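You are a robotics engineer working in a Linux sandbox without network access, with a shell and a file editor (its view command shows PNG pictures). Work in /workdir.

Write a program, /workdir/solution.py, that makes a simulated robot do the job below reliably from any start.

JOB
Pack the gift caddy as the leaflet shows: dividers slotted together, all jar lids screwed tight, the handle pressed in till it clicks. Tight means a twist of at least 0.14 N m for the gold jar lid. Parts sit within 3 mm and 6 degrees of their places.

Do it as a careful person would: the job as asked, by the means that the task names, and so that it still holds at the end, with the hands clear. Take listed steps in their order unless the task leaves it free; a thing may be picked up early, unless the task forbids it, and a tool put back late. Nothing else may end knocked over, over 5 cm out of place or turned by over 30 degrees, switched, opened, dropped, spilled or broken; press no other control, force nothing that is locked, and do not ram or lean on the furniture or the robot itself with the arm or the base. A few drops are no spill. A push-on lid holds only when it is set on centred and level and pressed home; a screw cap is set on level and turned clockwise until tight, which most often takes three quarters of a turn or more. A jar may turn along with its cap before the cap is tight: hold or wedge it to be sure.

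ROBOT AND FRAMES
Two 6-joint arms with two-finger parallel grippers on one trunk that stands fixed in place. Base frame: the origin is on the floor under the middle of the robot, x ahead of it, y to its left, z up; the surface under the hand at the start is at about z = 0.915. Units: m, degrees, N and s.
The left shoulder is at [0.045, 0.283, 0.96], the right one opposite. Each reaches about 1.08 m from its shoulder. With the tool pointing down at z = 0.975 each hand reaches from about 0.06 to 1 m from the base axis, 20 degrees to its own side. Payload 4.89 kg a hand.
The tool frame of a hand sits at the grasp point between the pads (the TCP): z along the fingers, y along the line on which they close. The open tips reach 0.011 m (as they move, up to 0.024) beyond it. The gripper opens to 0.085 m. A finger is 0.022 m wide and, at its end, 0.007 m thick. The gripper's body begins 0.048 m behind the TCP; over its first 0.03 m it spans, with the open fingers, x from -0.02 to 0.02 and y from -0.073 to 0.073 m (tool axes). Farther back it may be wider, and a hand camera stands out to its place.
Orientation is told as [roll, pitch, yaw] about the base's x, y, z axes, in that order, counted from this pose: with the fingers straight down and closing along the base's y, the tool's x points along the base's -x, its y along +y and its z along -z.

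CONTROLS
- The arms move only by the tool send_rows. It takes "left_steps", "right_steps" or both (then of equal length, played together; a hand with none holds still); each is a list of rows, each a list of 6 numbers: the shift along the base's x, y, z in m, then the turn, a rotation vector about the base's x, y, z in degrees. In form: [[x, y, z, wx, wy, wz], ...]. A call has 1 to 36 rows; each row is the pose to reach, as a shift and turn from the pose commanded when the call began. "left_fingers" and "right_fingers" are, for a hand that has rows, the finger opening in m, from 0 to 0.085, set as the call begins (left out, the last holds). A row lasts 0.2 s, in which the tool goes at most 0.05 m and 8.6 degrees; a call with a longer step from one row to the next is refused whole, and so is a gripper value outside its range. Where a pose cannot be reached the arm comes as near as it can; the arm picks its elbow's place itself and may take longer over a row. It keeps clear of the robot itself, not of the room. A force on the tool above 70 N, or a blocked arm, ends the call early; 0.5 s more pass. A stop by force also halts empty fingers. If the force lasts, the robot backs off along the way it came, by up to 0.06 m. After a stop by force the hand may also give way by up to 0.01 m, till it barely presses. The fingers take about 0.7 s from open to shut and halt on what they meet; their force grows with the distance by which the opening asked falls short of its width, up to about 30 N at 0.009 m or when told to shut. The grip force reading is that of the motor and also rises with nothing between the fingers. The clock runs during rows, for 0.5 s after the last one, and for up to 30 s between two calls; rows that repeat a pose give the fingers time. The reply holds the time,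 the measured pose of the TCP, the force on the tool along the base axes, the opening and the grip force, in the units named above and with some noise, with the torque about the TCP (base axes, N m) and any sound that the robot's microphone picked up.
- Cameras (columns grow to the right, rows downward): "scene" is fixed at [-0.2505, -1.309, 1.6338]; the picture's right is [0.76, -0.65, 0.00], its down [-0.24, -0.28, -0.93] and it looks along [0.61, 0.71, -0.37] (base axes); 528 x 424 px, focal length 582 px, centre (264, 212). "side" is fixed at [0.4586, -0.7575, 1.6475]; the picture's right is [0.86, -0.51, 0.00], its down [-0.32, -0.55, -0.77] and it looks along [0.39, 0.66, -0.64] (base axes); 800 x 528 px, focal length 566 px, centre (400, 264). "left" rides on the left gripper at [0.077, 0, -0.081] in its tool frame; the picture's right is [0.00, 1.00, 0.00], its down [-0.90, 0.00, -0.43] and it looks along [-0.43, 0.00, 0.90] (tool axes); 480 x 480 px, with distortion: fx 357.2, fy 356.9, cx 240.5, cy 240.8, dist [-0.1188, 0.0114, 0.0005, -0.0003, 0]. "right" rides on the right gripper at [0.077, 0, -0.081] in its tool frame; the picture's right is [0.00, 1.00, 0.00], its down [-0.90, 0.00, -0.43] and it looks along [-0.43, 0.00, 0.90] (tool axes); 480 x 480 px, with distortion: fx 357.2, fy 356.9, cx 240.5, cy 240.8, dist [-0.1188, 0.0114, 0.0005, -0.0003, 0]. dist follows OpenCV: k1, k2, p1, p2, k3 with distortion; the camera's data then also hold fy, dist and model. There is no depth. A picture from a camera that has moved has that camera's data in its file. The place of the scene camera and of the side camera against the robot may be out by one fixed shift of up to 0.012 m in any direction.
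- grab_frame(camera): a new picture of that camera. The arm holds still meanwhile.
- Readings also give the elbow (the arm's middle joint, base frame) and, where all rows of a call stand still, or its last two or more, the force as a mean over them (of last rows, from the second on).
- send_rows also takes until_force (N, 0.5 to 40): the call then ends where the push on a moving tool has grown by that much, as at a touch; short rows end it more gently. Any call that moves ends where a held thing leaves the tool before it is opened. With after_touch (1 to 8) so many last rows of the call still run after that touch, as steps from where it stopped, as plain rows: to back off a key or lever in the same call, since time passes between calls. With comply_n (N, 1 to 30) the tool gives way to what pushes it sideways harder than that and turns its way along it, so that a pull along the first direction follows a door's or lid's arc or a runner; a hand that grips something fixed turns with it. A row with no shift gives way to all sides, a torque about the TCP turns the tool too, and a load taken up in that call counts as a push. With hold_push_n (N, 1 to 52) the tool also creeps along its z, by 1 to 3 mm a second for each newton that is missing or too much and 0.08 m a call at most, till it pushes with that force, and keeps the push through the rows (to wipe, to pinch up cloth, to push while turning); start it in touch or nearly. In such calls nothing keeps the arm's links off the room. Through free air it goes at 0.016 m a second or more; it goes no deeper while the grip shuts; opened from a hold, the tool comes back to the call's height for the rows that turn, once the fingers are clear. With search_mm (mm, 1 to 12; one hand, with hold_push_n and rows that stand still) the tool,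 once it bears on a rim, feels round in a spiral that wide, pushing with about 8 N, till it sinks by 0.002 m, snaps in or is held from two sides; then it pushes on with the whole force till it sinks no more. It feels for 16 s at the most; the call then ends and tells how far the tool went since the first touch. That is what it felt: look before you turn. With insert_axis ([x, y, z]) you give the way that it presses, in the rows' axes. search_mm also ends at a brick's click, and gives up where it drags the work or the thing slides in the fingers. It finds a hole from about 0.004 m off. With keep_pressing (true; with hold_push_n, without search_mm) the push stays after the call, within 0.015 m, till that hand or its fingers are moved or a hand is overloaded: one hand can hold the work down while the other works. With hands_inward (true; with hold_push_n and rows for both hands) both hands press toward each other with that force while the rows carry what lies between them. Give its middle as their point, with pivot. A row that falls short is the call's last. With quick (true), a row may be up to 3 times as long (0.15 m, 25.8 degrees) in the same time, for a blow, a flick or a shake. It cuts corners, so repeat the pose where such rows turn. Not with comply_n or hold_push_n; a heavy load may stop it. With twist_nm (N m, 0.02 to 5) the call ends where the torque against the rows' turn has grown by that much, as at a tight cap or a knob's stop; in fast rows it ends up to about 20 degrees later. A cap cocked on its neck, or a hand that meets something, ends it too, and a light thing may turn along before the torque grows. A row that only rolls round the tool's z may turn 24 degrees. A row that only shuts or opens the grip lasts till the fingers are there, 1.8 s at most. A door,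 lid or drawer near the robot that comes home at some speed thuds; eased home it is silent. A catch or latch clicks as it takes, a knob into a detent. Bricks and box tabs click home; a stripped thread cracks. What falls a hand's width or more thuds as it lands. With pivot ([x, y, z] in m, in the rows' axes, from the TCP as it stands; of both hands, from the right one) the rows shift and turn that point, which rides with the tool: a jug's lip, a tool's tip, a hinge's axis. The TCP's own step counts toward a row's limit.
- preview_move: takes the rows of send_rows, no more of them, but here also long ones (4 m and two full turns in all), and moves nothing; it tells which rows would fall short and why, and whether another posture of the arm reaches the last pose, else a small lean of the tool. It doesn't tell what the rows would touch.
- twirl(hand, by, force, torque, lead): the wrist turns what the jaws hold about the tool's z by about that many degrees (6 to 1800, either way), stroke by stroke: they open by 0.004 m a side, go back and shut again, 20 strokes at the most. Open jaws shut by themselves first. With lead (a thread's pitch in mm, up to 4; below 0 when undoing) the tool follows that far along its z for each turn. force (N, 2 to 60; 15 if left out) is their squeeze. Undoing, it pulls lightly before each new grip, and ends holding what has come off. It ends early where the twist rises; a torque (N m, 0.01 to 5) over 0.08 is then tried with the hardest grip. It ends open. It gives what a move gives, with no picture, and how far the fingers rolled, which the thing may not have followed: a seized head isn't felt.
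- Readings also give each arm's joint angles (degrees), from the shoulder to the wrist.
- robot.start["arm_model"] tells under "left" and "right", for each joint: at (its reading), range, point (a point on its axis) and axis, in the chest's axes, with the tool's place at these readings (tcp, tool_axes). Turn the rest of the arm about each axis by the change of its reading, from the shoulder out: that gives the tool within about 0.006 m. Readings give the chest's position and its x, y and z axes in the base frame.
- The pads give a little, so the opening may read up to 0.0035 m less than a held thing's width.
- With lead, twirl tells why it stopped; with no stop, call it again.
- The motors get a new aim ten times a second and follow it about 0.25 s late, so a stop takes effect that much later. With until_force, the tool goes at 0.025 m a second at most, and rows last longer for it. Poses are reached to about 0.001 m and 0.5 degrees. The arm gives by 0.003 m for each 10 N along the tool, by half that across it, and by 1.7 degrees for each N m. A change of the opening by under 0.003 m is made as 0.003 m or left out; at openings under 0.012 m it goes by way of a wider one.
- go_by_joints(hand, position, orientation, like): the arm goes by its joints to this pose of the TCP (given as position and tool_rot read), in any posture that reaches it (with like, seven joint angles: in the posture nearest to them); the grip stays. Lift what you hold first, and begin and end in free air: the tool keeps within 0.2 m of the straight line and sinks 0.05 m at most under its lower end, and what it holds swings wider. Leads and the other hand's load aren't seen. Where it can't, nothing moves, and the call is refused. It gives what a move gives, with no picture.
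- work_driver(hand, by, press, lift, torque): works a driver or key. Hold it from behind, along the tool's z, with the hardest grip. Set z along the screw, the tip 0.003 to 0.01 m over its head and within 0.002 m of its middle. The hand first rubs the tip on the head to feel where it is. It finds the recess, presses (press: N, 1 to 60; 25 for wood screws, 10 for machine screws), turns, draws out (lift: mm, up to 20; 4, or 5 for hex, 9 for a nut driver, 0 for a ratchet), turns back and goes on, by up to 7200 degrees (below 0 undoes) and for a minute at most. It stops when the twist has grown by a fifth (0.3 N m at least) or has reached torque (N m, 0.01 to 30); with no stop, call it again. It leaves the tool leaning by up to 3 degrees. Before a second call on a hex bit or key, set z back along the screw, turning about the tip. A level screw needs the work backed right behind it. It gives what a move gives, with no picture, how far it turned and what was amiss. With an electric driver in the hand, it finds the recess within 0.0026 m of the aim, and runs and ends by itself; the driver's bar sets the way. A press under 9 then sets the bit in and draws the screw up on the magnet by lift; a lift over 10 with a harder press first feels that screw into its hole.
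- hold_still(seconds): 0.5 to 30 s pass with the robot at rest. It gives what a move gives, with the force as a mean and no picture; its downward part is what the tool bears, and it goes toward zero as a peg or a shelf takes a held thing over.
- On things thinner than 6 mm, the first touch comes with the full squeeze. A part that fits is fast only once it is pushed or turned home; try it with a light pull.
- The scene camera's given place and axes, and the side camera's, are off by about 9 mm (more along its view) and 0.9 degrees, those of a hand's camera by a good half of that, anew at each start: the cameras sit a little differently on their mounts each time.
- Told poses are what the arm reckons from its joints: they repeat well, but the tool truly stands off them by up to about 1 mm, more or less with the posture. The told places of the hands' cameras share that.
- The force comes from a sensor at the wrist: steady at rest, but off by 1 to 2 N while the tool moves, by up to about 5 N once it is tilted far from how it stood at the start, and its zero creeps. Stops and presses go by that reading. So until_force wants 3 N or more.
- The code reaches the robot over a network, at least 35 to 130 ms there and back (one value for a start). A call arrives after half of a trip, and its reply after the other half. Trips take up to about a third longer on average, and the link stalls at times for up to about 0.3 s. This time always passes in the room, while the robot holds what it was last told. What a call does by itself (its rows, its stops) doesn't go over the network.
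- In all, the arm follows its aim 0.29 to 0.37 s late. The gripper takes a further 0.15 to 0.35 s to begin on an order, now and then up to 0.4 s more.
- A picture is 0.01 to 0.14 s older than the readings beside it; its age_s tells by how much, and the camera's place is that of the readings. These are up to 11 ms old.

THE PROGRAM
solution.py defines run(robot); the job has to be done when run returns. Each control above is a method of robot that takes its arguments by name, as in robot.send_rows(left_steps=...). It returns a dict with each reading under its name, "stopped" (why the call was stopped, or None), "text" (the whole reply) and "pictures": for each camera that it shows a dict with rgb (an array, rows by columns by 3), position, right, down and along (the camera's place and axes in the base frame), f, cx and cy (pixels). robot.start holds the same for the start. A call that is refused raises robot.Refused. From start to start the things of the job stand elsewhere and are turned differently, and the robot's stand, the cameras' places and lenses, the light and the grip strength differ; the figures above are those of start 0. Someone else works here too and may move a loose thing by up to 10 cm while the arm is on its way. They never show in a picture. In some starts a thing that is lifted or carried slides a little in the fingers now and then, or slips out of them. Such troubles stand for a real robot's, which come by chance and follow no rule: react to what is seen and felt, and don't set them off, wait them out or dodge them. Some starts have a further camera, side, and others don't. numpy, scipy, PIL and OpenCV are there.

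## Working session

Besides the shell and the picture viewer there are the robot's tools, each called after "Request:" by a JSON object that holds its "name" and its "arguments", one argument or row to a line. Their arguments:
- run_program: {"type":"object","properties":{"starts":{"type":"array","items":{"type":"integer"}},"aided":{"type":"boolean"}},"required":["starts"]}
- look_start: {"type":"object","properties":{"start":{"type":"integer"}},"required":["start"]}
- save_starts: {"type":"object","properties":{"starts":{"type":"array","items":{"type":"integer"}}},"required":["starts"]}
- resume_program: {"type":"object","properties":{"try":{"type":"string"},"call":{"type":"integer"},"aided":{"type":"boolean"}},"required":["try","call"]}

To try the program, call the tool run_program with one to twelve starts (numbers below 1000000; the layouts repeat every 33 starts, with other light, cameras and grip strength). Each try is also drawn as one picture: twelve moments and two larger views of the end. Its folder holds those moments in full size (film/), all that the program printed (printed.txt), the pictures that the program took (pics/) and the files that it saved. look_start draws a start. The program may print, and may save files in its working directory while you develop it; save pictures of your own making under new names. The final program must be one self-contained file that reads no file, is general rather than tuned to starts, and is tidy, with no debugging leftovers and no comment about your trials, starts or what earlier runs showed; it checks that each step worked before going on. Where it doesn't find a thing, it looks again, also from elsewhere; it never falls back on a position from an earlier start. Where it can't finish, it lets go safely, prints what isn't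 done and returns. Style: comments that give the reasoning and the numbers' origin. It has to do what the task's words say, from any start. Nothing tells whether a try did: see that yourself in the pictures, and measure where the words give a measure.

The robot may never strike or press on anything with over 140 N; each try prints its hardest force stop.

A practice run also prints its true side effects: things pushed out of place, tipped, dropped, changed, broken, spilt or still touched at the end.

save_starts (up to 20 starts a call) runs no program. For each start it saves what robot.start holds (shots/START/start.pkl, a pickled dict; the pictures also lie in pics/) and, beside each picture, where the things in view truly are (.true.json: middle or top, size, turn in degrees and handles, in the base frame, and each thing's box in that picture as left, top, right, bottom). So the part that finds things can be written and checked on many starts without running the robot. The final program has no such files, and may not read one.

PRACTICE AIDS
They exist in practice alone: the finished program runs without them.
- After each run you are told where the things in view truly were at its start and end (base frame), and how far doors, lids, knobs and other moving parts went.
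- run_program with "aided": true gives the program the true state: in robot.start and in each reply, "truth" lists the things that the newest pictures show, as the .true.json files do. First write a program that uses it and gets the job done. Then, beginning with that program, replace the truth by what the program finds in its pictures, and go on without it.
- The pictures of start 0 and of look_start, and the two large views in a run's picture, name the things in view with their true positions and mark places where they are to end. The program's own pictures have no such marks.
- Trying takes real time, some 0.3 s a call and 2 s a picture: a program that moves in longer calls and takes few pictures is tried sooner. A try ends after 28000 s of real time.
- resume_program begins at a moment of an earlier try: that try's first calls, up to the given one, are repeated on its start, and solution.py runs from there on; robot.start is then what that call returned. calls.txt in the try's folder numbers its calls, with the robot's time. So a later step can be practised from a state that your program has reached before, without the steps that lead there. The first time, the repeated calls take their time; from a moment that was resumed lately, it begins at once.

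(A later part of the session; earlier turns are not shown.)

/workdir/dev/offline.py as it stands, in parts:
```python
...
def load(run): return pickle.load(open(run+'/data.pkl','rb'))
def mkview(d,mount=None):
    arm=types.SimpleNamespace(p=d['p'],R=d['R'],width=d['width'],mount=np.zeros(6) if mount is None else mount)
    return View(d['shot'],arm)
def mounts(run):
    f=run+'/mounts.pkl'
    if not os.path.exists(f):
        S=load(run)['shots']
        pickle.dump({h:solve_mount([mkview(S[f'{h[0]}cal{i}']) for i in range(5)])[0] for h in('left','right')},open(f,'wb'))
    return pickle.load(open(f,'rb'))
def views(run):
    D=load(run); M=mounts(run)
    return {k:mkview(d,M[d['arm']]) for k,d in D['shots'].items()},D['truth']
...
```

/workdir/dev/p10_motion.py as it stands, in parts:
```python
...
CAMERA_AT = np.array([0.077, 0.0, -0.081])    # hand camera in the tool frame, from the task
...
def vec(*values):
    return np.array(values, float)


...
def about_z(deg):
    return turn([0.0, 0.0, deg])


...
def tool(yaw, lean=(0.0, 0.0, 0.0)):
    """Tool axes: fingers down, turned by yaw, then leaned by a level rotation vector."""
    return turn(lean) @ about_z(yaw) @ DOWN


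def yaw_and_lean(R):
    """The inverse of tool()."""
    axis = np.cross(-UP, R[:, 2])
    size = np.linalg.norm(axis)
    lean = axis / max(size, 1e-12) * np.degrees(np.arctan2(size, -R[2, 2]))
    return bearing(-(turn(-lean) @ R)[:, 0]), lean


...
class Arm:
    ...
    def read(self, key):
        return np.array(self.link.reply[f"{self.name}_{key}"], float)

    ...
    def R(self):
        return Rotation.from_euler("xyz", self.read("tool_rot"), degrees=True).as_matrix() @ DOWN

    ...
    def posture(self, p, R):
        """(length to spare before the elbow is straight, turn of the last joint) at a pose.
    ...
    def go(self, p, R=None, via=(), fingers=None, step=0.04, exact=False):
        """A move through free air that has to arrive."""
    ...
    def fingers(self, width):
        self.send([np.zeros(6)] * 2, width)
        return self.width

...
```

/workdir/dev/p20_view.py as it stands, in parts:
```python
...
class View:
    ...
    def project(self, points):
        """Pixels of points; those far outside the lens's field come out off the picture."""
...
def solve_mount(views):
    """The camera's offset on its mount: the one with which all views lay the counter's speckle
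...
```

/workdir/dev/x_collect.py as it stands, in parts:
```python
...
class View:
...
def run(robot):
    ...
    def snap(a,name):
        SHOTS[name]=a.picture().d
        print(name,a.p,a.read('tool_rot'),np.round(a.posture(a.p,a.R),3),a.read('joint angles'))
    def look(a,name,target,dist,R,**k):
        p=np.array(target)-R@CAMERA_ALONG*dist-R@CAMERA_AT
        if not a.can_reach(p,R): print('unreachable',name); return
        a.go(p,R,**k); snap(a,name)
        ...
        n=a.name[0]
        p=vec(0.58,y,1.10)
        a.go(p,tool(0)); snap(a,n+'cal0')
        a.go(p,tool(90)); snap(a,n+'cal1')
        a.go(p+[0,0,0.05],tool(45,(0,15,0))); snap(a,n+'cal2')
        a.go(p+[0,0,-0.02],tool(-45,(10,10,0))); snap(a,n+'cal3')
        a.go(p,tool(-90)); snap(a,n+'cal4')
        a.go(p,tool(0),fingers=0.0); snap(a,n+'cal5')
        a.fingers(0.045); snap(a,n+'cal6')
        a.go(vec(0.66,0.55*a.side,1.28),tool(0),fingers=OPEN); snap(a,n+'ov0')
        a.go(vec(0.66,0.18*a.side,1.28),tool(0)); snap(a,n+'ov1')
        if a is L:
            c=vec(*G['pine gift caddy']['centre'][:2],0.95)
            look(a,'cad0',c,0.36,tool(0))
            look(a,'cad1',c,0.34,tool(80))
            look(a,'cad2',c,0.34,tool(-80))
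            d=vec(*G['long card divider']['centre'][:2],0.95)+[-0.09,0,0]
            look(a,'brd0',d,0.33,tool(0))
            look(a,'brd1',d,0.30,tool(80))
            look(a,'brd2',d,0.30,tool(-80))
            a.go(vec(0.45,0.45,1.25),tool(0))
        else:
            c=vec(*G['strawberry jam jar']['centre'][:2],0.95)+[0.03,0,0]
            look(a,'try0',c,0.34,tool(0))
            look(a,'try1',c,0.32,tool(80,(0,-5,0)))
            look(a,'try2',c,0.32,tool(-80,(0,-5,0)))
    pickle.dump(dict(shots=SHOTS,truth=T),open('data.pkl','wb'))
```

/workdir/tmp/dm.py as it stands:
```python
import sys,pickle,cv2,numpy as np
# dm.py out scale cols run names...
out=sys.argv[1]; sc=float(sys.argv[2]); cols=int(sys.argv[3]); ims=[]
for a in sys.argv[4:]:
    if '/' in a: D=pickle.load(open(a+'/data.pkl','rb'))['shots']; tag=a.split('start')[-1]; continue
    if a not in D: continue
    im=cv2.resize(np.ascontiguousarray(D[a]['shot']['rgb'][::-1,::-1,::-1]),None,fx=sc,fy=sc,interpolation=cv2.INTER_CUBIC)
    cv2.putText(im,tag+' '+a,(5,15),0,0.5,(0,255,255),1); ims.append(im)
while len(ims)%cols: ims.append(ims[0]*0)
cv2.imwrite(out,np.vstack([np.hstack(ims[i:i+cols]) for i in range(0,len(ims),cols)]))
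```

View /workdir/tmp/a.png

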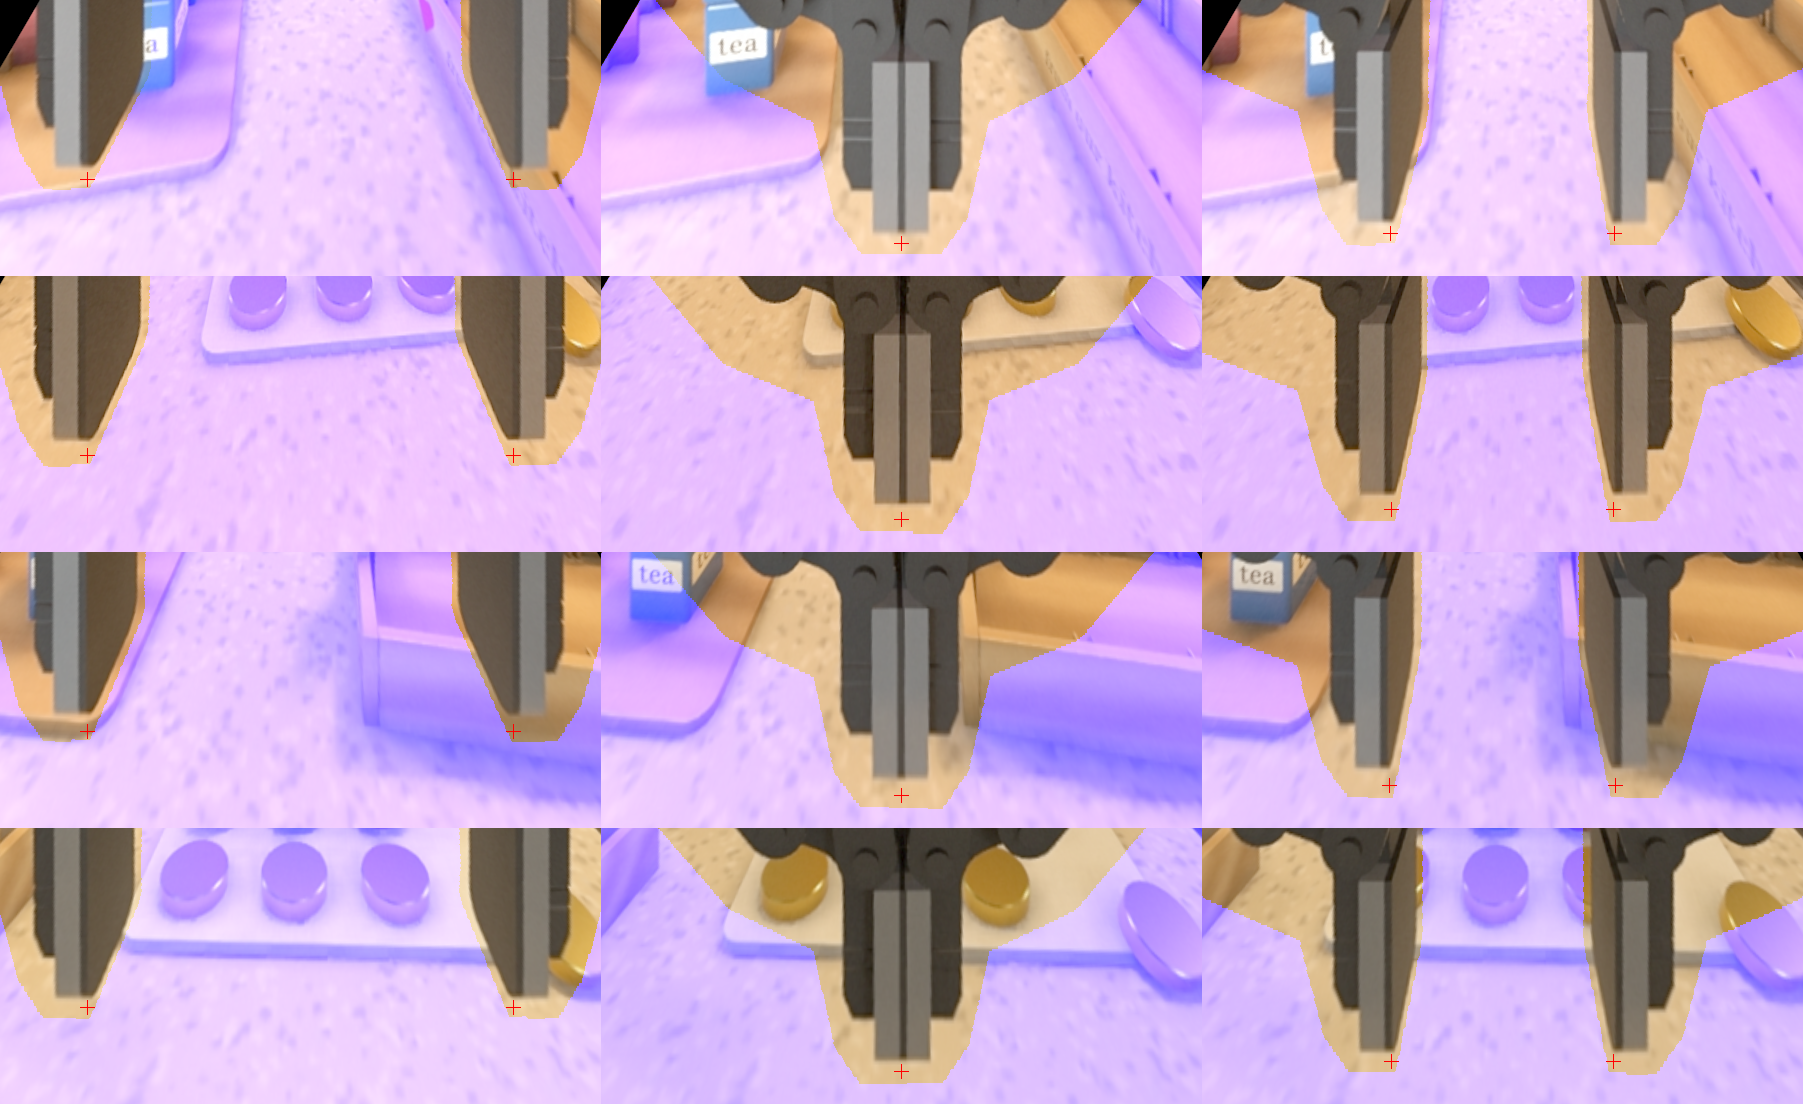

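```bash
cd /workdir; python3 - <<'E'
s=open('dev/x_collect.py').read()
s=s.replace("        print(name,a.p,a.read('tool_rot'),np.round(a.posture(a.p,a.R),3),a.read('joint angles'))\n","")
s=s.replace("print('unreachable',name); return","return")
s=s.replace("vec(0.66,0.55*a.side,1.28)","vec(0.66,0.55 if a is L else -0.42,1.28)")
s=s.replace("vec(0.66,0.18*a.side,1.28)","vec(0.66,0.18 if a is L else -0.15,1.28)")
s=s.replace("        a.fingers(0.045); snap(a,n+'cal6')\n","")
s=s.replace("            a.go(vec(0.45,0.45,1.25),tool(0))\n","""            if abs(G['pine gift caddy']['yaw']-40)<1:
                C=vec(*G['pine gift caddy']['centre'][:2],0.915); Q=about_z(40)
                a.go(vec(0.65,0.2,1.2),tool(0))
                for k,(q,dist,yw) in enumerate([((-.12,0,.10),.2,40),((-.12,0,.10),.2,-50),((-.12,0,.1),.2,130),((-.12,0,.07),.25,-140),((0,.06,.04),.22,130),((-.05,-.06,.04),.22,-50)]):
                    a.go(a.p*[1,1,0]+[0,0,1.16]); look(a,f'det{k}',C+Q@vec(*q),dist,tool(yw))
            a.go(a.p*[1,1,0]+[0,0,1.2]); a.go(vec(0.45,0.45,1.25),tool(0))
""")
s=s.replace("    pickle.dump(","""    if abs(G['pine gift caddy']['yaw']-40)<1:
        a=Rr; m=vec(*G['maple syrup bottle']['centre']); 
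        look(a,'hnd0',m+[0.07,0.06,-0.035],0.23,tool(-70,(0,-20,0)))
        look(a,'hnd1',m+[0.08,-0.17,-0.035],0.23,tool(70,(0,-20,0)))
        look(a,'hnd2',m+[0.08,-0.05,-0.035],0.27,tool(0,(0,-10,0)))
        m=vec(*G['apricot jam jar']['centre']); 
        a.go(vec(0.65,-0.3,1.15),tool(0))
        look(a,'jar0',m+[0,-0.1,0],0.22,tool(0,(0,-25,0)))
        look(a,'jar1',m+[0,-0.1,0],0.22,tool(0,(0,10,0)))
    pickle.dump(""")
open('dev/x_collect.py','w').write(s)
E
cat dev/p10_motion.py dev/x_collect.py > solution.py
```

```text
(no output)
```

Request:
{"name": "run_program", "arguments": {
  "starts": [5,13,15,17,18,19,29,31],
  "aided": true
}}

```text
start 5: the program crashed; ended at 111 s after 56 calls; force stops 0; side effects: none; picture: runs/006_start5/film.png
truly, at the start (base frame, m): pine gift caddy middle [0.75, 0.012, 0.983], turned 40.0 degrees; long card divider middle [0.874, 0.387, 0.945], turned -93.0 degrees; short card divider middle [0.818, 0.461, 0.945], turned -93.0 degrees; short card divider middle [0.763, 0.464, 0.945], turned -93.0 degrees; short card divider middle [0.708, 0.467, 0.945], turned -93.0 degrees; strawberry jam jar middle [0.829, -0.424, 0.957], turned -83.0 degrees; apricot jam jar middle [0.813, -0.285, 0.957], turned -83.0 degrees; blueberry jam jar middle [0.837, -0.494, 0.957], turned -83.0 degrees; mint jelly jar middle [0.821, -0.355, 0.957], turned -83.0 degrees; maple syrup bottle middle [0.893, -0.311, 0.97], turned -83.0 degrees; blue tea tin middle [0.738, 0.32, 0.962], turned -93.0 degrees; teal cocoa tin middle [0.814, 0.316, 0.962], turned -93.0 degrees; honey bottle middle [0.923, -0.42, 0.97], turned -173.0 degrees; gold jar lid middle [0.741, -0.293, 0.93], turned -83.0 degrees; gold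 jar lid middle [0.749, -0.363, 0.93], turned -83.0 degrees; gold jar lid middle [0.757, -0.432, 0.93], turned -83.0 degrees
truly, at the end (base frame, m): pine gift caddy middle [0.75, 0.012, 0.983], turned 40.0 degrees; long card divider middle [0.874, 0.387, 0.945], turned -93.0 degrees; short card divider middle [0.818, 0.461, 0.945], turned -93.0 degrees; short card divider middle [0.763, 0.464, 0.945], turned -93.0 degrees; short card divider middle [0.708, 0.467, 0.945], turned -93.0 degrees; strawberry jam jar middle [0.829, -0.424, 0.957], turned -83.0 degrees; apricot jam jar middle [0.813, -0.285, 0.957], turned -83.0 degrees; blueberry jam jar middle [0.837, -0.494, 0.957], turned -83.0 degrees; mint jelly jar middle [0.821, -0.355, 0.957], turned -83.0 degrees; maple syrup bottle middle [0.893, -0.311, 0.97], turned -83.0 degrees; blue tea tin middle [0.738, 0.32, 0.962], turned -93.0 degrees; teal cocoa tin middle [0.814, 0.316, 0.962], turned -93.0 degrees; honey bottle middle [0.923, -0.42, 0.97], turned -173.0 degrees; gold jar lid middle [0.741, -0.293, 0.93], turned -83.0 degrees; gold jar lid middle [0.749, -0.363, 0.93], turned -83.0 degrees; gold jar lid middle [0.757, -0.432, 0.93], turned -83.0 degrees
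Traceback (most recent call last):
  File "solution.py", line 234, in run
    a.go(a.p*[1,1,0]+[0,0,1.2]); a.go(vec(0.45,0.45,1.25),tool(0))
    ~~~~^^^^^^^^^^^^^^^^^^^^^^^
  File "solution.py", line 175, in go
    raise Trouble(f"the {self.name} arm does not reach {np.round(p, 3)}")
<run_path>.Trouble: the left arm does not reach [ 0.739 -0.052  1.2  ]

start 13: the program ran to its end; ended at 92 s after 52 calls; force stops 0; side effects: none; picture: runs/006_start13/film.png
truly, at the start (base frame, m): pine gift caddy middle [0.737, -0.04, 0.983], turned 10.0 degrees; long card divider middle [0.904, 0.381, 0.945], turned -88.0 degrees; short card divider middle [0.841, 0.448, 0.945], turned -88.0 degrees; short card divider middle [0.786, 0.446, 0.945], turned -88.0 degrees; short card divider middle [0.731, 0.443, 0.945], turned -88.0 degrees; strawberry jam jar middle [0.829, -0.437, 0.957], turned -98.0 degrees; apricot jam jar middle [0.848, -0.298, 0.957], turned -98.0 degrees; blueberry jam jar middle [0.82, -0.507, 0.957], turned -98.0 degrees; mint jelly jar middle [0.839, -0.368, 0.957], turned -98.0 degrees; maple syrup bottle middle [0.919, -0.343, 0.97], turned -98.0 degrees; blue tea tin middle [0.776, 0.3, 0.962], turned -88.0 degrees; teal cocoa tin middle [0.852, 0.303, 0.962], turned -88.0 degrees; honey bottle middle [0.914, -0.513, 0.97], turned -4.0 degrees; gold jar lid middle [0.777, -0.289, 0.93], turned -98.0 degrees; gold jar lid middle [0.768, -0.358, 0.93], turned -98.0 degrees; gold jar lid middle [0.758, -0.428, 0.93], turned -98.0 degrees
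truly, at the end (base frame, m): pine gift caddy middle [0.737, -0.04, 0.983], turned 10.0 degrees; long card divider middle [0.904, 0.381, 0.945], turned -88.0 degrees; short card divider middle [0.841, 0.448, 0.945], turned -88.0 degrees; short card divider middle [0.786, 0.446, 0.945], turned -88.0 degrees; short card divider middle [0.731, 0.443, 0.945], turned -88.0 degrees; strawberry jam jar middle [0.829, -0.437, 0.957], turned -98.0 degrees; apricot jam jar middle [0.848, -0.298, 0.957], turned -98.0 degrees; blueberry jam jar middle [0.82, -0.507, 0.957], turned -98.0 degrees; mint jelly jar middle [0.839, -0.368, 0.957], turned -98.0 degrees; maple syrup bottle middle [0.919, -0.343, 0.97], turned -98.0 degrees; blue tea tin middle [0.776, 0.3, 0.962], turned -88.0 degrees; teal cocoa tin middle [0.852, 0.303, 0.962], turned -88.0 degrees; honey bottle middle [0.914, -0.513, 0.97], turned -4.0 degrees; gold jar lid middle [0.777, -0.289, 0.93], turned -98.0 degrees; gold jar lid middle [0.768, -0.358, 0.93], turned -98.0 degrees; gold jar lid middle [0.758, -0.428, 0.93], turned -98.0 degrees

start 15: the program ran to its end; ended at 88 s after 50 calls; force stops 0; side effects: none; picture: runs/006_start15/film.png
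truly, at the start (base frame, m): pine gift caddy middle [0.842, 0.109, 0.983], turned -94.0 degrees; long card divider middle [0.902, 0.425, 0.945], turned -90.0 degrees; short card divider middle [0.841, 0.495, 0.945], turned -90.0 degrees; short card divider middle [0.786, 0.495, 0.945], turned -90.0 degrees; short card divider middle [0.731, 0.494, 0.945], turned -90.0 degrees; strawberry jam jar middle [0.839, -0.381, 0.957], turned -91.0 degrees; apricot jam jar middle [0.842, -0.241, 0.957], turned -91.0 degrees; blueberry jam jar middle [0.927, -0.404, 0.957], turned 70.0 degrees; mint jelly jar middle [0.841, -0.311, 0.957], turned -91.0 degrees; maple syrup bottle middle [0.917, -0.278, 0.97], turned -91.0 degrees; blue tea tin middle [0.77, 0.35, 0.962], turned -90.0 degrees; teal cocoa tin middle [0.846, 0.35, 0.962], turned -90.0 degrees; honey bottle middle [0.916, -0.483, 0.97], turned 70.0 degrees; gold jar lid middle [0.77, -0.24, 0.93], turned -91.0 degrees; gold jar lid middle [0.769, -0.31, 0.93], turned -91.0 degrees; gold jar lid middle [0.767, -0.38, 0.93], turned -91.0 degrees
truly, at the end (base frame, m): pine gift caddy middle [0.842, 0.109, 0.983], turned -94.0 degrees; long card divider middle [0.902, 0.425, 0.945], turned -90.0 degrees; short card divider middle [0.841, 0.495, 0.945], turned -90.0 degrees; short card divider middle [0.786, 0.495, 0.945], turned -90.0 degrees; short card divider middle [0.731, 0.494, 0.945], turned -90.0 degrees; strawberry jam jar middle [0.839, -0.381, 0.957], turned -91.0 degrees; apricot jam jar middle [0.842, -0.241, 0.957], turned -91.0 degrees; blueberry jam jar middle [0.927, -0.404, 0.957], turned 70.0 degrees; mint jelly jar middle [0.841, -0.311, 0.957], turned -91.0 degrees; maple syrup bottle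 middle [0.917, -0.278, 0.97], turned -91.0 degrees; blue tea tin middle [0.77, 0.35, 0.962], turned -90.0 degrees; teal cocoa tin middle [0.846, 0.35, 0.962], turned -90.0 degrees; honey bottle middle [0.916, -0.483, 0.97], turned 70.0 degrees; gold jar lid middle [0.77, -0.24, 0.93], turned -91.0 degrees; gold jar lid middle [0.769, -0.31, 0.93], turned -91.0 degrees; gold jar lid middle [0.767, -0.38, 0.93], turned -91.0 degrees

start 17: the program ran to its end; ended at 100 s after 55 calls; force stops 0; side effects: none; picture: runs/006_start17/film.png
truly, at the start (base frame, m): pine gift caddy middle [0.799, 0.205, 0.983], turned 113.0 degrees; long card divider middle [0.872, 0.557, 0.945], turned -92.0 degrees; short card divider middle [0.815, 0.629, 0.945], turned -92.0 degrees; short card divider middle [0.76, 0.631, 0.945], turned -92.0 degrees; short card divider middle [0.705, 0.632, 0.945], turned -92.0 degrees; strawberry jam jar middle [0.832, -0.26, 0.957], turned -90.0 degrees; apricot jam jar middle [0.832, -0.12, 0.957], turned -90.0 degrees; blueberry jam jar middle [0.872, -0.361, 0.957], turned 108.0 degrees; mint jelly jar middle [0.832, -0.19, 0.957], turned -90.0 degrees; maple syrup bottle middle [0.908, -0.155, 0.97], turned -90.0 degrees; blue tea tin middle [0.738, 0.486, 0.962], turned -92.0 degrees; teal cocoa tin middle [0.814, 0.484, 0.962], turned -92.0 degrees; honey bottle middle [0.908, -0.295, 0.97], turned -90.0 degrees; gold jar lid middle [0.76, -0.12, 0.93], turned -90.0 degrees; gold jar lid middle [0.76, -0.19, 0.93], turned -90.0 degrees; gold jar lid middle [0.76, -0.26, 0.93], turned -90.0 degrees
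truly, at the end (base frame, m): pine gift caddy middle [0.799, 0.205, 0.983], turned 113.0 degrees; long card divider middle [0.872, 0.557, 0.945], turned -92.0 degrees; short card divider middle [0.815, 0.629, 0.945], turned -92.0 degrees; short card divider middle [0.76, 0.631, 0.945], turned -92.0 degrees; short card divider middle [0.705, 0.632, 0.945], turned -92.0 degrees; strawberry jam jar middle [0.832, -0.26, 0.957], turned -90.0 degrees; apricot jam jar middle [0.832, -0.12, 0.957], turned -90.0 degrees; blueberry jam jar middle [0.872, -0.361, 0.957], turned 108.0 degrees; mint jelly jar middle [0.832, -0.19, 0.957], turned -90.0 degrees; maple syrup bottle middle [0.908, -0.155, 0.97], turned -90.0 degrees; blue tea tin middle [0.738, 0.486, 0.962], turned -92.0 degrees; teal cocoa tin middle [0.814, 0.484, 0.962], turned -92.0 degrees; honey bottle middle [0.908, -0.295, 0.97], turned -90.0 degrees; gold jar lid middle [0.76, -0.12, 0.93], turned -90.0 degrees; gold jar lid middle [0.76, -0.19, 0.93], turned -90.0 degrees; gold jar lid middle [0.76, -0.26, 0.93], turned -90.0 degrees

start 18: the program ran to its end; ended at 93 s after 52 calls; force stops 0; side effects: none; picture: runs/006_start18/film.png
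truly, at the start (base frame, m): pine gift caddy middle [0.801, 0.087, 0.983], turned -109.0 degrees; long card divider middle [0.868, 0.46, 0.945], turned -98.0 degrees; short card divider middle [0.819, 0.538, 0.945], turned -98.0 degrees; short card divider middle [0.764, 0.546, 0.945], turned -98.0 degrees; short card divider middle [0.71, 0.554, 0.945], turned -98.0 degrees; strawberry jam jar middle [0.839, -0.335, 0.957], turned -83.0 degrees; apricot jam jar middle [0.822, -0.196, 0.957], turned -83.0 degrees; blueberry jam jar middle [0.934, -0.487, 0.938], turned -176.0 degrees; mint jelly jar middle [0.831, -0.265, 0.957], turned -83.0 degrees; maple syrup bottle middle [0.902, -0.221, 0.97], turned -83.0 degrees; blue tea tin middle [0.726, 0.405, 0.962], turned -98.0 degrees; teal cocoa tin middle [0.801, 0.394, 0.962], turned -98.0 degrees; honey bottle middle [0.849, -0.397, 0.97], turned 16.0 degrees; gold jar lid middle [0.751, -0.204, 0.93], turned -83.0 degrees; gold jar lid middle [0.759, -0.274, 0.93], turned -83.0 degrees; gold jar lid middle [0.767, -0.343, 0.93], turned -83.0 degrees
truly, at the end (base frame, m): pine gift caddy middle [0.801, 0.087, 0.983], turned -109.0 degrees; long card divider middle [0.868, 0.46, 0.945], turned -98.0 degrees; short card divider middle [0.819, 0.538, 0.945], turned -98.0 degrees; short card divider middle [0.764, 0.546, 0.945], turned -98.0 degrees; short card divider middle [0.71, 0.554, 0.945], turned -98.0 degrees; strawberry jam jar middle [0.839, -0.335, 0.957], turned -83.0 degrees; apricot jam jar middle [0.822, -0.196, 0.957], turned -83.0 degrees; blueberry jam jar middle [0.934, -0.487, 0.938], turned -176.0 degrees; mint jelly jar middle [0.831, -0.265, 0.957], turned -83.0 degrees; maple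 syrup bottle middle [0.902, -0.221, 0.97], turned -83.0 degrees; blue tea tin middle [0.726, 0.405, 0.962], turned -98.0 degrees; teal cocoa tin middle [0.801, 0.394, 0.962], turned -98.0 degrees; honey bottle middle [0.849, -0.397, 0.97], turned 16.0 degrees; gold jar lid middle [0.751, -0.204, 0.93], turned -83.0 degrees; gold jar lid middle [0.759, -0.274, 0.93], turned -83.0 degrees; gold jar lid middle [0.767, -0.343, 0.93], turned -83.0 degrees

start 19: the program ran to its end; ended at 89 s after 52 calls; force stops 0; side effects: none; picture: runs/006_start19/film.png
truly, at the start (base frame, m): pine gift caddy middle [0.751, 0.002, 0.983], turned 141.0 degrees; long card divider middle [0.877, 0.403, 0.945], turned -101.0 degrees; short card divider middle [0.832, 0.483, 0.945], turned -101.0 degrees; short card divider middle [0.778, 0.494, 0.945], turned -101.0 degrees; short card divider middle [0.723, 0.504, 0.945], turned -101.0 degrees; strawberry jam jar middle [0.842, -0.37, 0.957], turned -88.0 degrees; apricot jam jar middle [0.839, -0.23, 0.957], turned -88.0 degrees; blueberry jam jar middle [0.852, -0.537, 0.938], turned -173.0 degrees; mint jelly jar middle [0.841, -0.3, 0.957], turned -88.0 degrees; maple syrup bottle middle [0.916, -0.263, 0.97], turned -88.0 degrees; blue tea tin middle [0.733, 0.355, 0.962], turned -101.0 degrees; teal cocoa tin middle [0.808, 0.34, 0.962], turned -101.0 degrees; honey bottle middle [0.923, -0.445, 0.97], turned -9.0 degrees; gold jar lid middle [0.767, -0.232, 0.93], turned -88.0 degrees; gold jar lid middle [0.769, -0.302, 0.93], turned -88.0 degrees; gold jar lid middle [0.77, -0.372, 0.93], turned -88.0 degrees
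truly, at the end (base frame, m): pine gift caddy middle [0.751, 0.002, 0.983], turned 141.0 degrees; long card divider middle [0.877, 0.403, 0.945], turned -101.0 degrees; short card divider middle [0.832, 0.483, 0.945], turned -101.0 degrees; short card divider middle [0.778, 0.494, 0.945], turned -101.0 degrees; short card divider middle [0.723, 0.504, 0.945], turned -101.0 degrees; strawberry jam jar middle [0.842, -0.37, 0.957], turned -88.0 degrees; apricot jam jar middle [0.839, -0.23, 0.957], turned -88.0 degrees; blueberry jam jar middle [0.852, -0.537, 0.938], turned -173.0 degrees; mint jelly jar middle [0.841, -0.3, 0.957], turned -88.0 degrees; maple syrup bottle middle [0.916, -0.263, 0.97], turned -88.0 degrees; blue tea tin middle [0.733, 0.355, 0.962], turned -101.0 degrees; teal cocoa tin middle [0.808, 0.34, 0.962], turned -101.0 degrees; honey bottle middle [0.923, -0.445, 0.97], turned -9.0 degrees; gold jar lid middle [0.767, -0.232, 0.93], turned -88.0 degrees; gold jar lid middle [0.769, -0.302, 0.93], turned -88.0 degrees; gold jar lid middle [0.77, -0.372, 0.93], turned -88.0 degrees

start 29: the program crashed; ended at 52 s after 31 calls; force stops 0; side effects: none; picture: runs/006_start29/film.png
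truly, at the start (base frame, m): pine gift caddy middle [0.734, 0.317, 0.983], turned 160.0 degrees; long card divider middle [0.914, 0.683, 0.945], turned -91.0 degrees; short card divider middle [0.855, 0.754, 0.945], turned -91.0 degrees; short card divider middle [0.8, 0.755, 0.945], turned -91.0 degrees; short card divider middle [0.745, 0.756, 0.945], turned -91.0 degrees; strawberry jam jar middle [0.832, -0.16, 0.957], turned -90.0 degrees; apricot jam jar middle [0.832, -0.02, 0.957], turned -90.0 degrees; blueberry jam jar middle [0.832, -0.23, 0.957], turned -90.0 degrees; mint jelly jar middle [0.832, -0.09, 0.957], turned -90.0 degrees; maple syrup bottle middle [0.908, -0.055, 0.97], turned -90.0 degrees; blue tea tin middle [0.78, 0.61, 0.962], turned -91.0 degrees; teal cocoa tin middle [0.856, 0.609, 0.962], turned -91.0 degrees; honey bottle middle [0.903, -0.215, 0.97], turned 128.0 degrees; gold jar lid middle [0.76, -0.02, 0.93], turned -90.0 degrees; gold jar lid middle [0.76, -0.09, 0.93], turned -90.0 degrees; gold jar lid middle [0.76, -0.16, 0.93], turned -90.0 degrees
truly, at the end (base frame, m): pine gift caddy middle [0.734, 0.317, 0.983], turned 160.0 degrees; long card divider middle [0.914, 0.683, 0.945], turned -91.0 degrees; short card divider middle [0.855, 0.754, 0.945], turned -91.0 degrees; short card divider middle [0.8, 0.755, 0.945], turned -91.0 degrees; short card divider middle [0.745, 0.756, 0.945], turned -91.0 degrees; strawberry jam jar middle [0.832, -0.16, 0.957], turned -90.0 degrees; apricot jam jar middle [0.832, -0.02, 0.957], turned -90.0 degrees; blueberry jam jar middle [0.832, -0.23, 0.957], turned -90.0 degrees; mint jelly jar middle [0.832, -0.09, 0.957], turned -90.0 degrees; maple syrup bottle middle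 [0.908, -0.055, 0.97], turned -90.0 degrees; blue tea tin middle [0.78, 0.61, 0.962], turned -91.0 degrees; teal cocoa tin middle [0.856, 0.609, 0.962], turned -91.0 degrees; honey bottle middle [0.903, -0.215, 0.97], turned 128.0 degrees; gold jar lid middle [0.76, -0.02, 0.93], turned -90.0 degrees; gold jar lid middle [0.76, -0.09, 0.93], turned -90.0 degrees; gold jar lid middle [0.76, -0.16, 0.93], turned -90.0 degrees
Traceback (most recent call last):
  File "solution.py", line 234, in run
    a.go(a.p*[1,1,0]+[0,0,1.2]); a.go(vec(0.45,0.45,1.25),tool(0))
    ~~~~^^^^^^^^^^^^^^^^^^^^^^^
  File "solution.py", line 175, in go
    raise Trouble(f"the {self.name} arm does not reach {np.round(p, 3)}")
<run_path>.Trouble: the left arm does not reach [0.816 0.631 1.2  ]

start 31: the program ran to its end; ended at 89 s after 52 calls; force stops 0; side effects: none; picture: runs/006_start31/film.png
truly, at the start (base frame, m): pine gift caddy middle [0.731, -0.025, 0.983], turned -10.0 degrees; long card divider middle [0.88, 0.367, 0.945], turned -85.0 degrees; short card divider middle [0.814, 0.431, 0.945], turned -85.0 degrees; short card divider middle [0.759, 0.427, 0.945], turned -85.0 degrees; short card divider middle [0.704, 0.422, 0.945], turned -85.0 degrees; strawberry jam jar middle [0.853, -0.43, 0.957], turned -86.0 degrees; apricot jam jar middle [0.842, -0.29, 0.957], turned -86.0 degrees; blueberry jam jar middle [0.905, -0.588, 0.938], turned 4.0 degrees; mint jelly jar middle [0.847, -0.36, 0.957], turned -86.0 degrees; maple syrup bottle middle [0.921, -0.319, 0.97], turned -86.0 degrees; blue tea tin middle [0.755, 0.281, 0.962], turned -85.0 degrees; teal cocoa tin middle [0.831, 0.287, 0.962], turned -85.0 degrees; honey bottle middle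 [0.931, -0.459, 0.97], turned -86.0 degrees; gold jar lid middle [0.77, -0.295, 0.93], turned -86.0 degrees; gold jar lid middle [0.776, -0.365, 0.93], turned -86.0 degrees; gold jar lid middle [0.781, -0.435, 0.93], turned -86.0 degrees
truly, at the end (base frame, m): pine gift caddy middle [0.731, -0.025, 0.983], turned -10.0 degrees; long card divider middle [0.88, 0.367, 0.945], turned -85.0 degrees; short card divider middle [0.814, 0.431, 0.945], turned -85.0 degrees; short card divider middle [0.759, 0.427, 0.945], turned -85.0 degrees; short card divider middle [0.704, 0.422, 0.945], turned -85.0 degrees; strawberry jam jar middle [0.853, -0.43, 0.957], turned -86.0 degrees; apricot jam jar middle [0.842, -0.29, 0.957], turned -86.0 degrees; blueberry jam jar middle [0.905, -0.588, 0.938], turned 4.0 degrees; mint jelly jar middle [0.847, -0.36, 0.957], turned -86.0 degrees; maple syrup bottle middle [0.921, -0.319, 0.97], turned -86.0 degrees; blue tea tin middle [0.755, 0.281, 0.962], turned -85.0 degrees; teal cocoa tin middle [0.831, 0.287, 0.962], turned -85.0 degrees; honey bottle middle [0.931, -0.459, 0.97], turned -86.0 degrees; gold jar lid middle [0.77, -0.295, 0.93], turned -86.0 degrees; gold jar lid middle [0.776, -0.365, 0.93], turned -86.0 degrees; gold jar lid middle [0.781, -0.435, 0.93], turned -86.0 degrees
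```

```bash
cd /workdir
cat > tmp/recon.py <<'E'
exec(open('/workdir/dev/offline.py').read())
import json
AX=np.array([[0,-0.9026,-0.4305],[1,0,0],[0,-0.4305,0.9026]])
def frompng(f,width=0.085):
    j=json.load(open(f[:-4]+'.json')); j['rgb']=cv2.imread(f)[...,::-1].copy()
    A=np.array([j['right'],j['down'],j['along']]).T; R=Rotation.from_matrix(A@AX.T).as_matrix()
    return dict(shot=j,R=R,p=np.array(j['position'])-R@CAMERA_AT,width=width,arm='left' if 'left' in f else 'right')
fs=sorted(glob.glob('runs/006_start5/pics/*_left.png'))[1:]
print(len(fs)); S={}
for i,f in enumerate(fs):
    n=f'lcal{i}' if i<6 else f'v{i}'
    S[n]=frompng(f,0.0 if i==5 else 0.085); print(n,S[n]['p'],yaw_and_lean(S[n]['R'])[0])
os.makedirs('tmp/start5',exist_ok=True)
pickle.dump(dict(shots=S,truth=[]),open('tmp/start5/data.pkl','wb'))
m=solve_mount([mkview(S[f'lcal{i}']) for i in range(5)]); print(m,solve_mount.h)
pickle.dump({'left':m[0]},open('tmp/start5/mounts.pkl','wb'))
E
python3 tmp/recon.py;  python3 tmp/dm.py tmp/a.png 1.5 3 tmp/start5 v12 v13 v14 v15 v16 v17 v18
```

```text
19
lcal0 [0.5808 0.2501 1.1   ] -0.04694596628170856
lcal1 [0.5806 0.2499 1.0997] 90.05398872428584
lcal2 [0.5803 0.2502 1.1494] 45.09445645830211
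lcal3 [0.5806 0.2492 1.08  ] -45.05369998347317
lcal4 [0.5807 0.2499 1.0995] -90.15627478272648
lcal5 [0.5807 0.2498 1.0998] 0.2078327518205582
v6 [0.6602 0.5502 1.2798] 0.14254949389037647
v7 [0.6609 0.18   1.28  ] -0.34098492974679667
v8 [0.6723 0.012  1.1947] 0.15328881583907314
v9 [0.7392 0.0802 1.1753] -79.57128583011193
v10 [0.7196 0.3868 1.1665] -0.09333269410247363
v11 [0.7751 0.3357 1.1392] 79.78019997060963
v12 [0.7761 0.4376 1.1398] -79.67201238473126
v13 [ 0.6514 -0.0705  1.1146] 39.88198512688127
v14 [ 0.6533 -0.0587  1.1149] -49.51515793971551
v15 [ 0.6641 -0.0725  1.1143] 130.0949939439883
v16 [ 0.6817 -0.0463  1.1295] -140.0953120038695
v17 [0.7235 0.0446 1.0727] 130.1544328393888
v18 [ 0.7395 -0.0526  1.0723] -50.033680921289765
(array([ 0.0017, -0.0027,  0.0075, -0.1612, -0.0246, -0.4642]), 0.00011573227771159711, 2490) -0.000746809385399151
```

View /workdir/tmp/a.png

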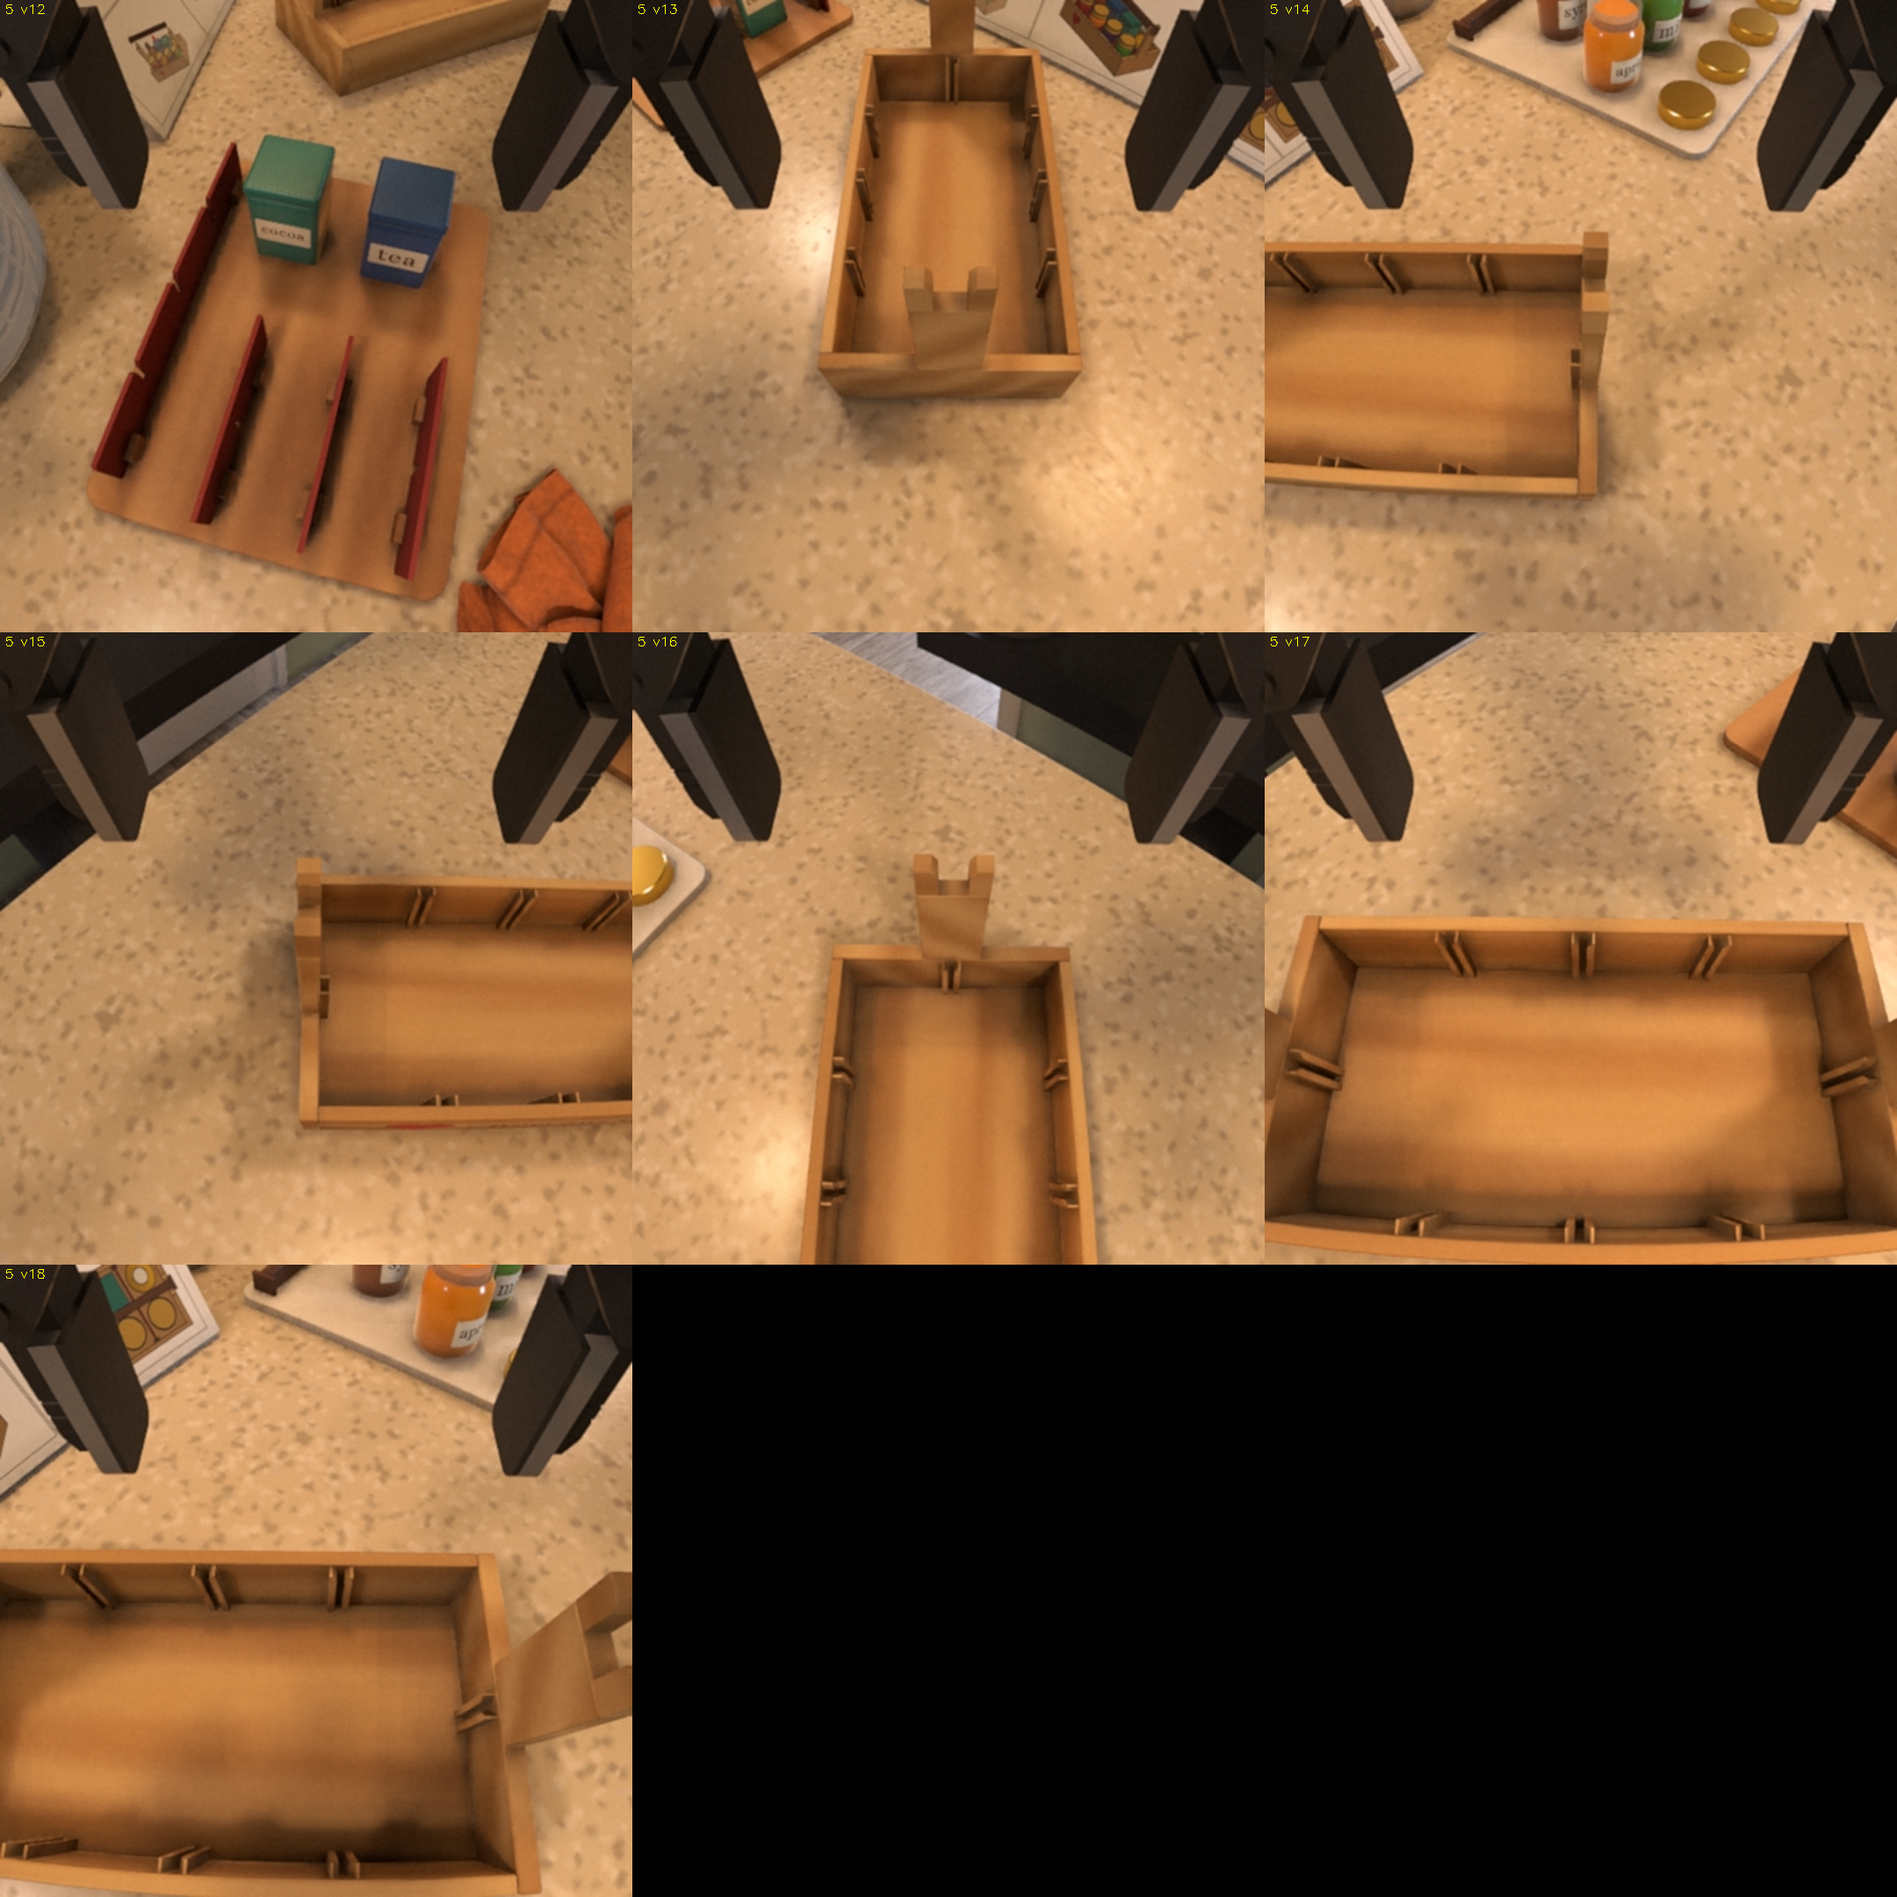

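```bash
cd /workdir; cat >> dev/offline.py <<'E'
def ortho(v,o,ex,ey,xr,yr,s=5,step=10):
    """rectify onto plane o+a*ex+b*ey, ranges in mm, b upward"""
    a=np.arange(xr[0],xr[1],1/s); b=np.arange(yr[1],yr[0],-1/s); A,B=np.meshgrid(a,b)
    P=o+A[...,None]/1000*np.array(ex)+B[...,None]/1000*np.array(ey)
    px=v.project(P).astype(np.float32)
    im=cv2.remap(v.rgb,px,None,cv2.INTER_CUBIC)[...,::-1].clip(0,255).astype(np.uint8).copy()
    for x in range(int(np.ceil(xr[0]/step))*step,int(xr[1]),step):
        for y in range(int(np.ceil(yr[0]/step))*step,int(yr[1]),step):
            cv2.circle(im,(int(round((x-xr[0])*s)),int(round((yr[1]-y)*s))),1,(255,255,0),-1)
        cv2.putText(im,str(x),(int((x-xr[0])*s)-8,im.shape[0]-3),0,.35,(255,255,255),1)
    for y in range(int(np.ceil(yr[0]/step))*step,int(yr[1]),step): cv2.putText(im,str(y),(0,int((yr[1]-y)*s)+3),0,.35,(255,255,255),1)
    return im
E
cat > tmp/t2.py <<'E'
exec(open('/workdir/dev/offline.py').read())
V,_=views('tmp/start5')
C=vec(0.75,0.012,0.915-0.0007); Q=about_z(40); ex,ey,ez=Q.T
ims=[ortho(V['v16'],C-0.121*ex,ey,ez,(-75,75),(-5,145),4),ortho(V['v13'],C-0.129*ex,ey,ez,(-75,75),(-5,145),4),ortho(V['v18'],C-0.121*ex,ey,ez,(-75,75),(-5,145),4)]
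top=np.hstack(ims)
ims=[ortho(V['v17'],C+0.05*ez,ex,ey,(-150,150),(-80,80),3),ortho(V['v18'],C+0.05*ez,ex,ey,(-150,150),(-80,80),3)]
side=ortho(V['v17'],C+0.055*ey,ex,ez,(-150,150),(-5,60),6)
cv2.imwrite('tmp/a.png',np.vstack([top,np.hstack(ims),side]))
E
python3 tmp/t2.py
```

```text
(no output)
```

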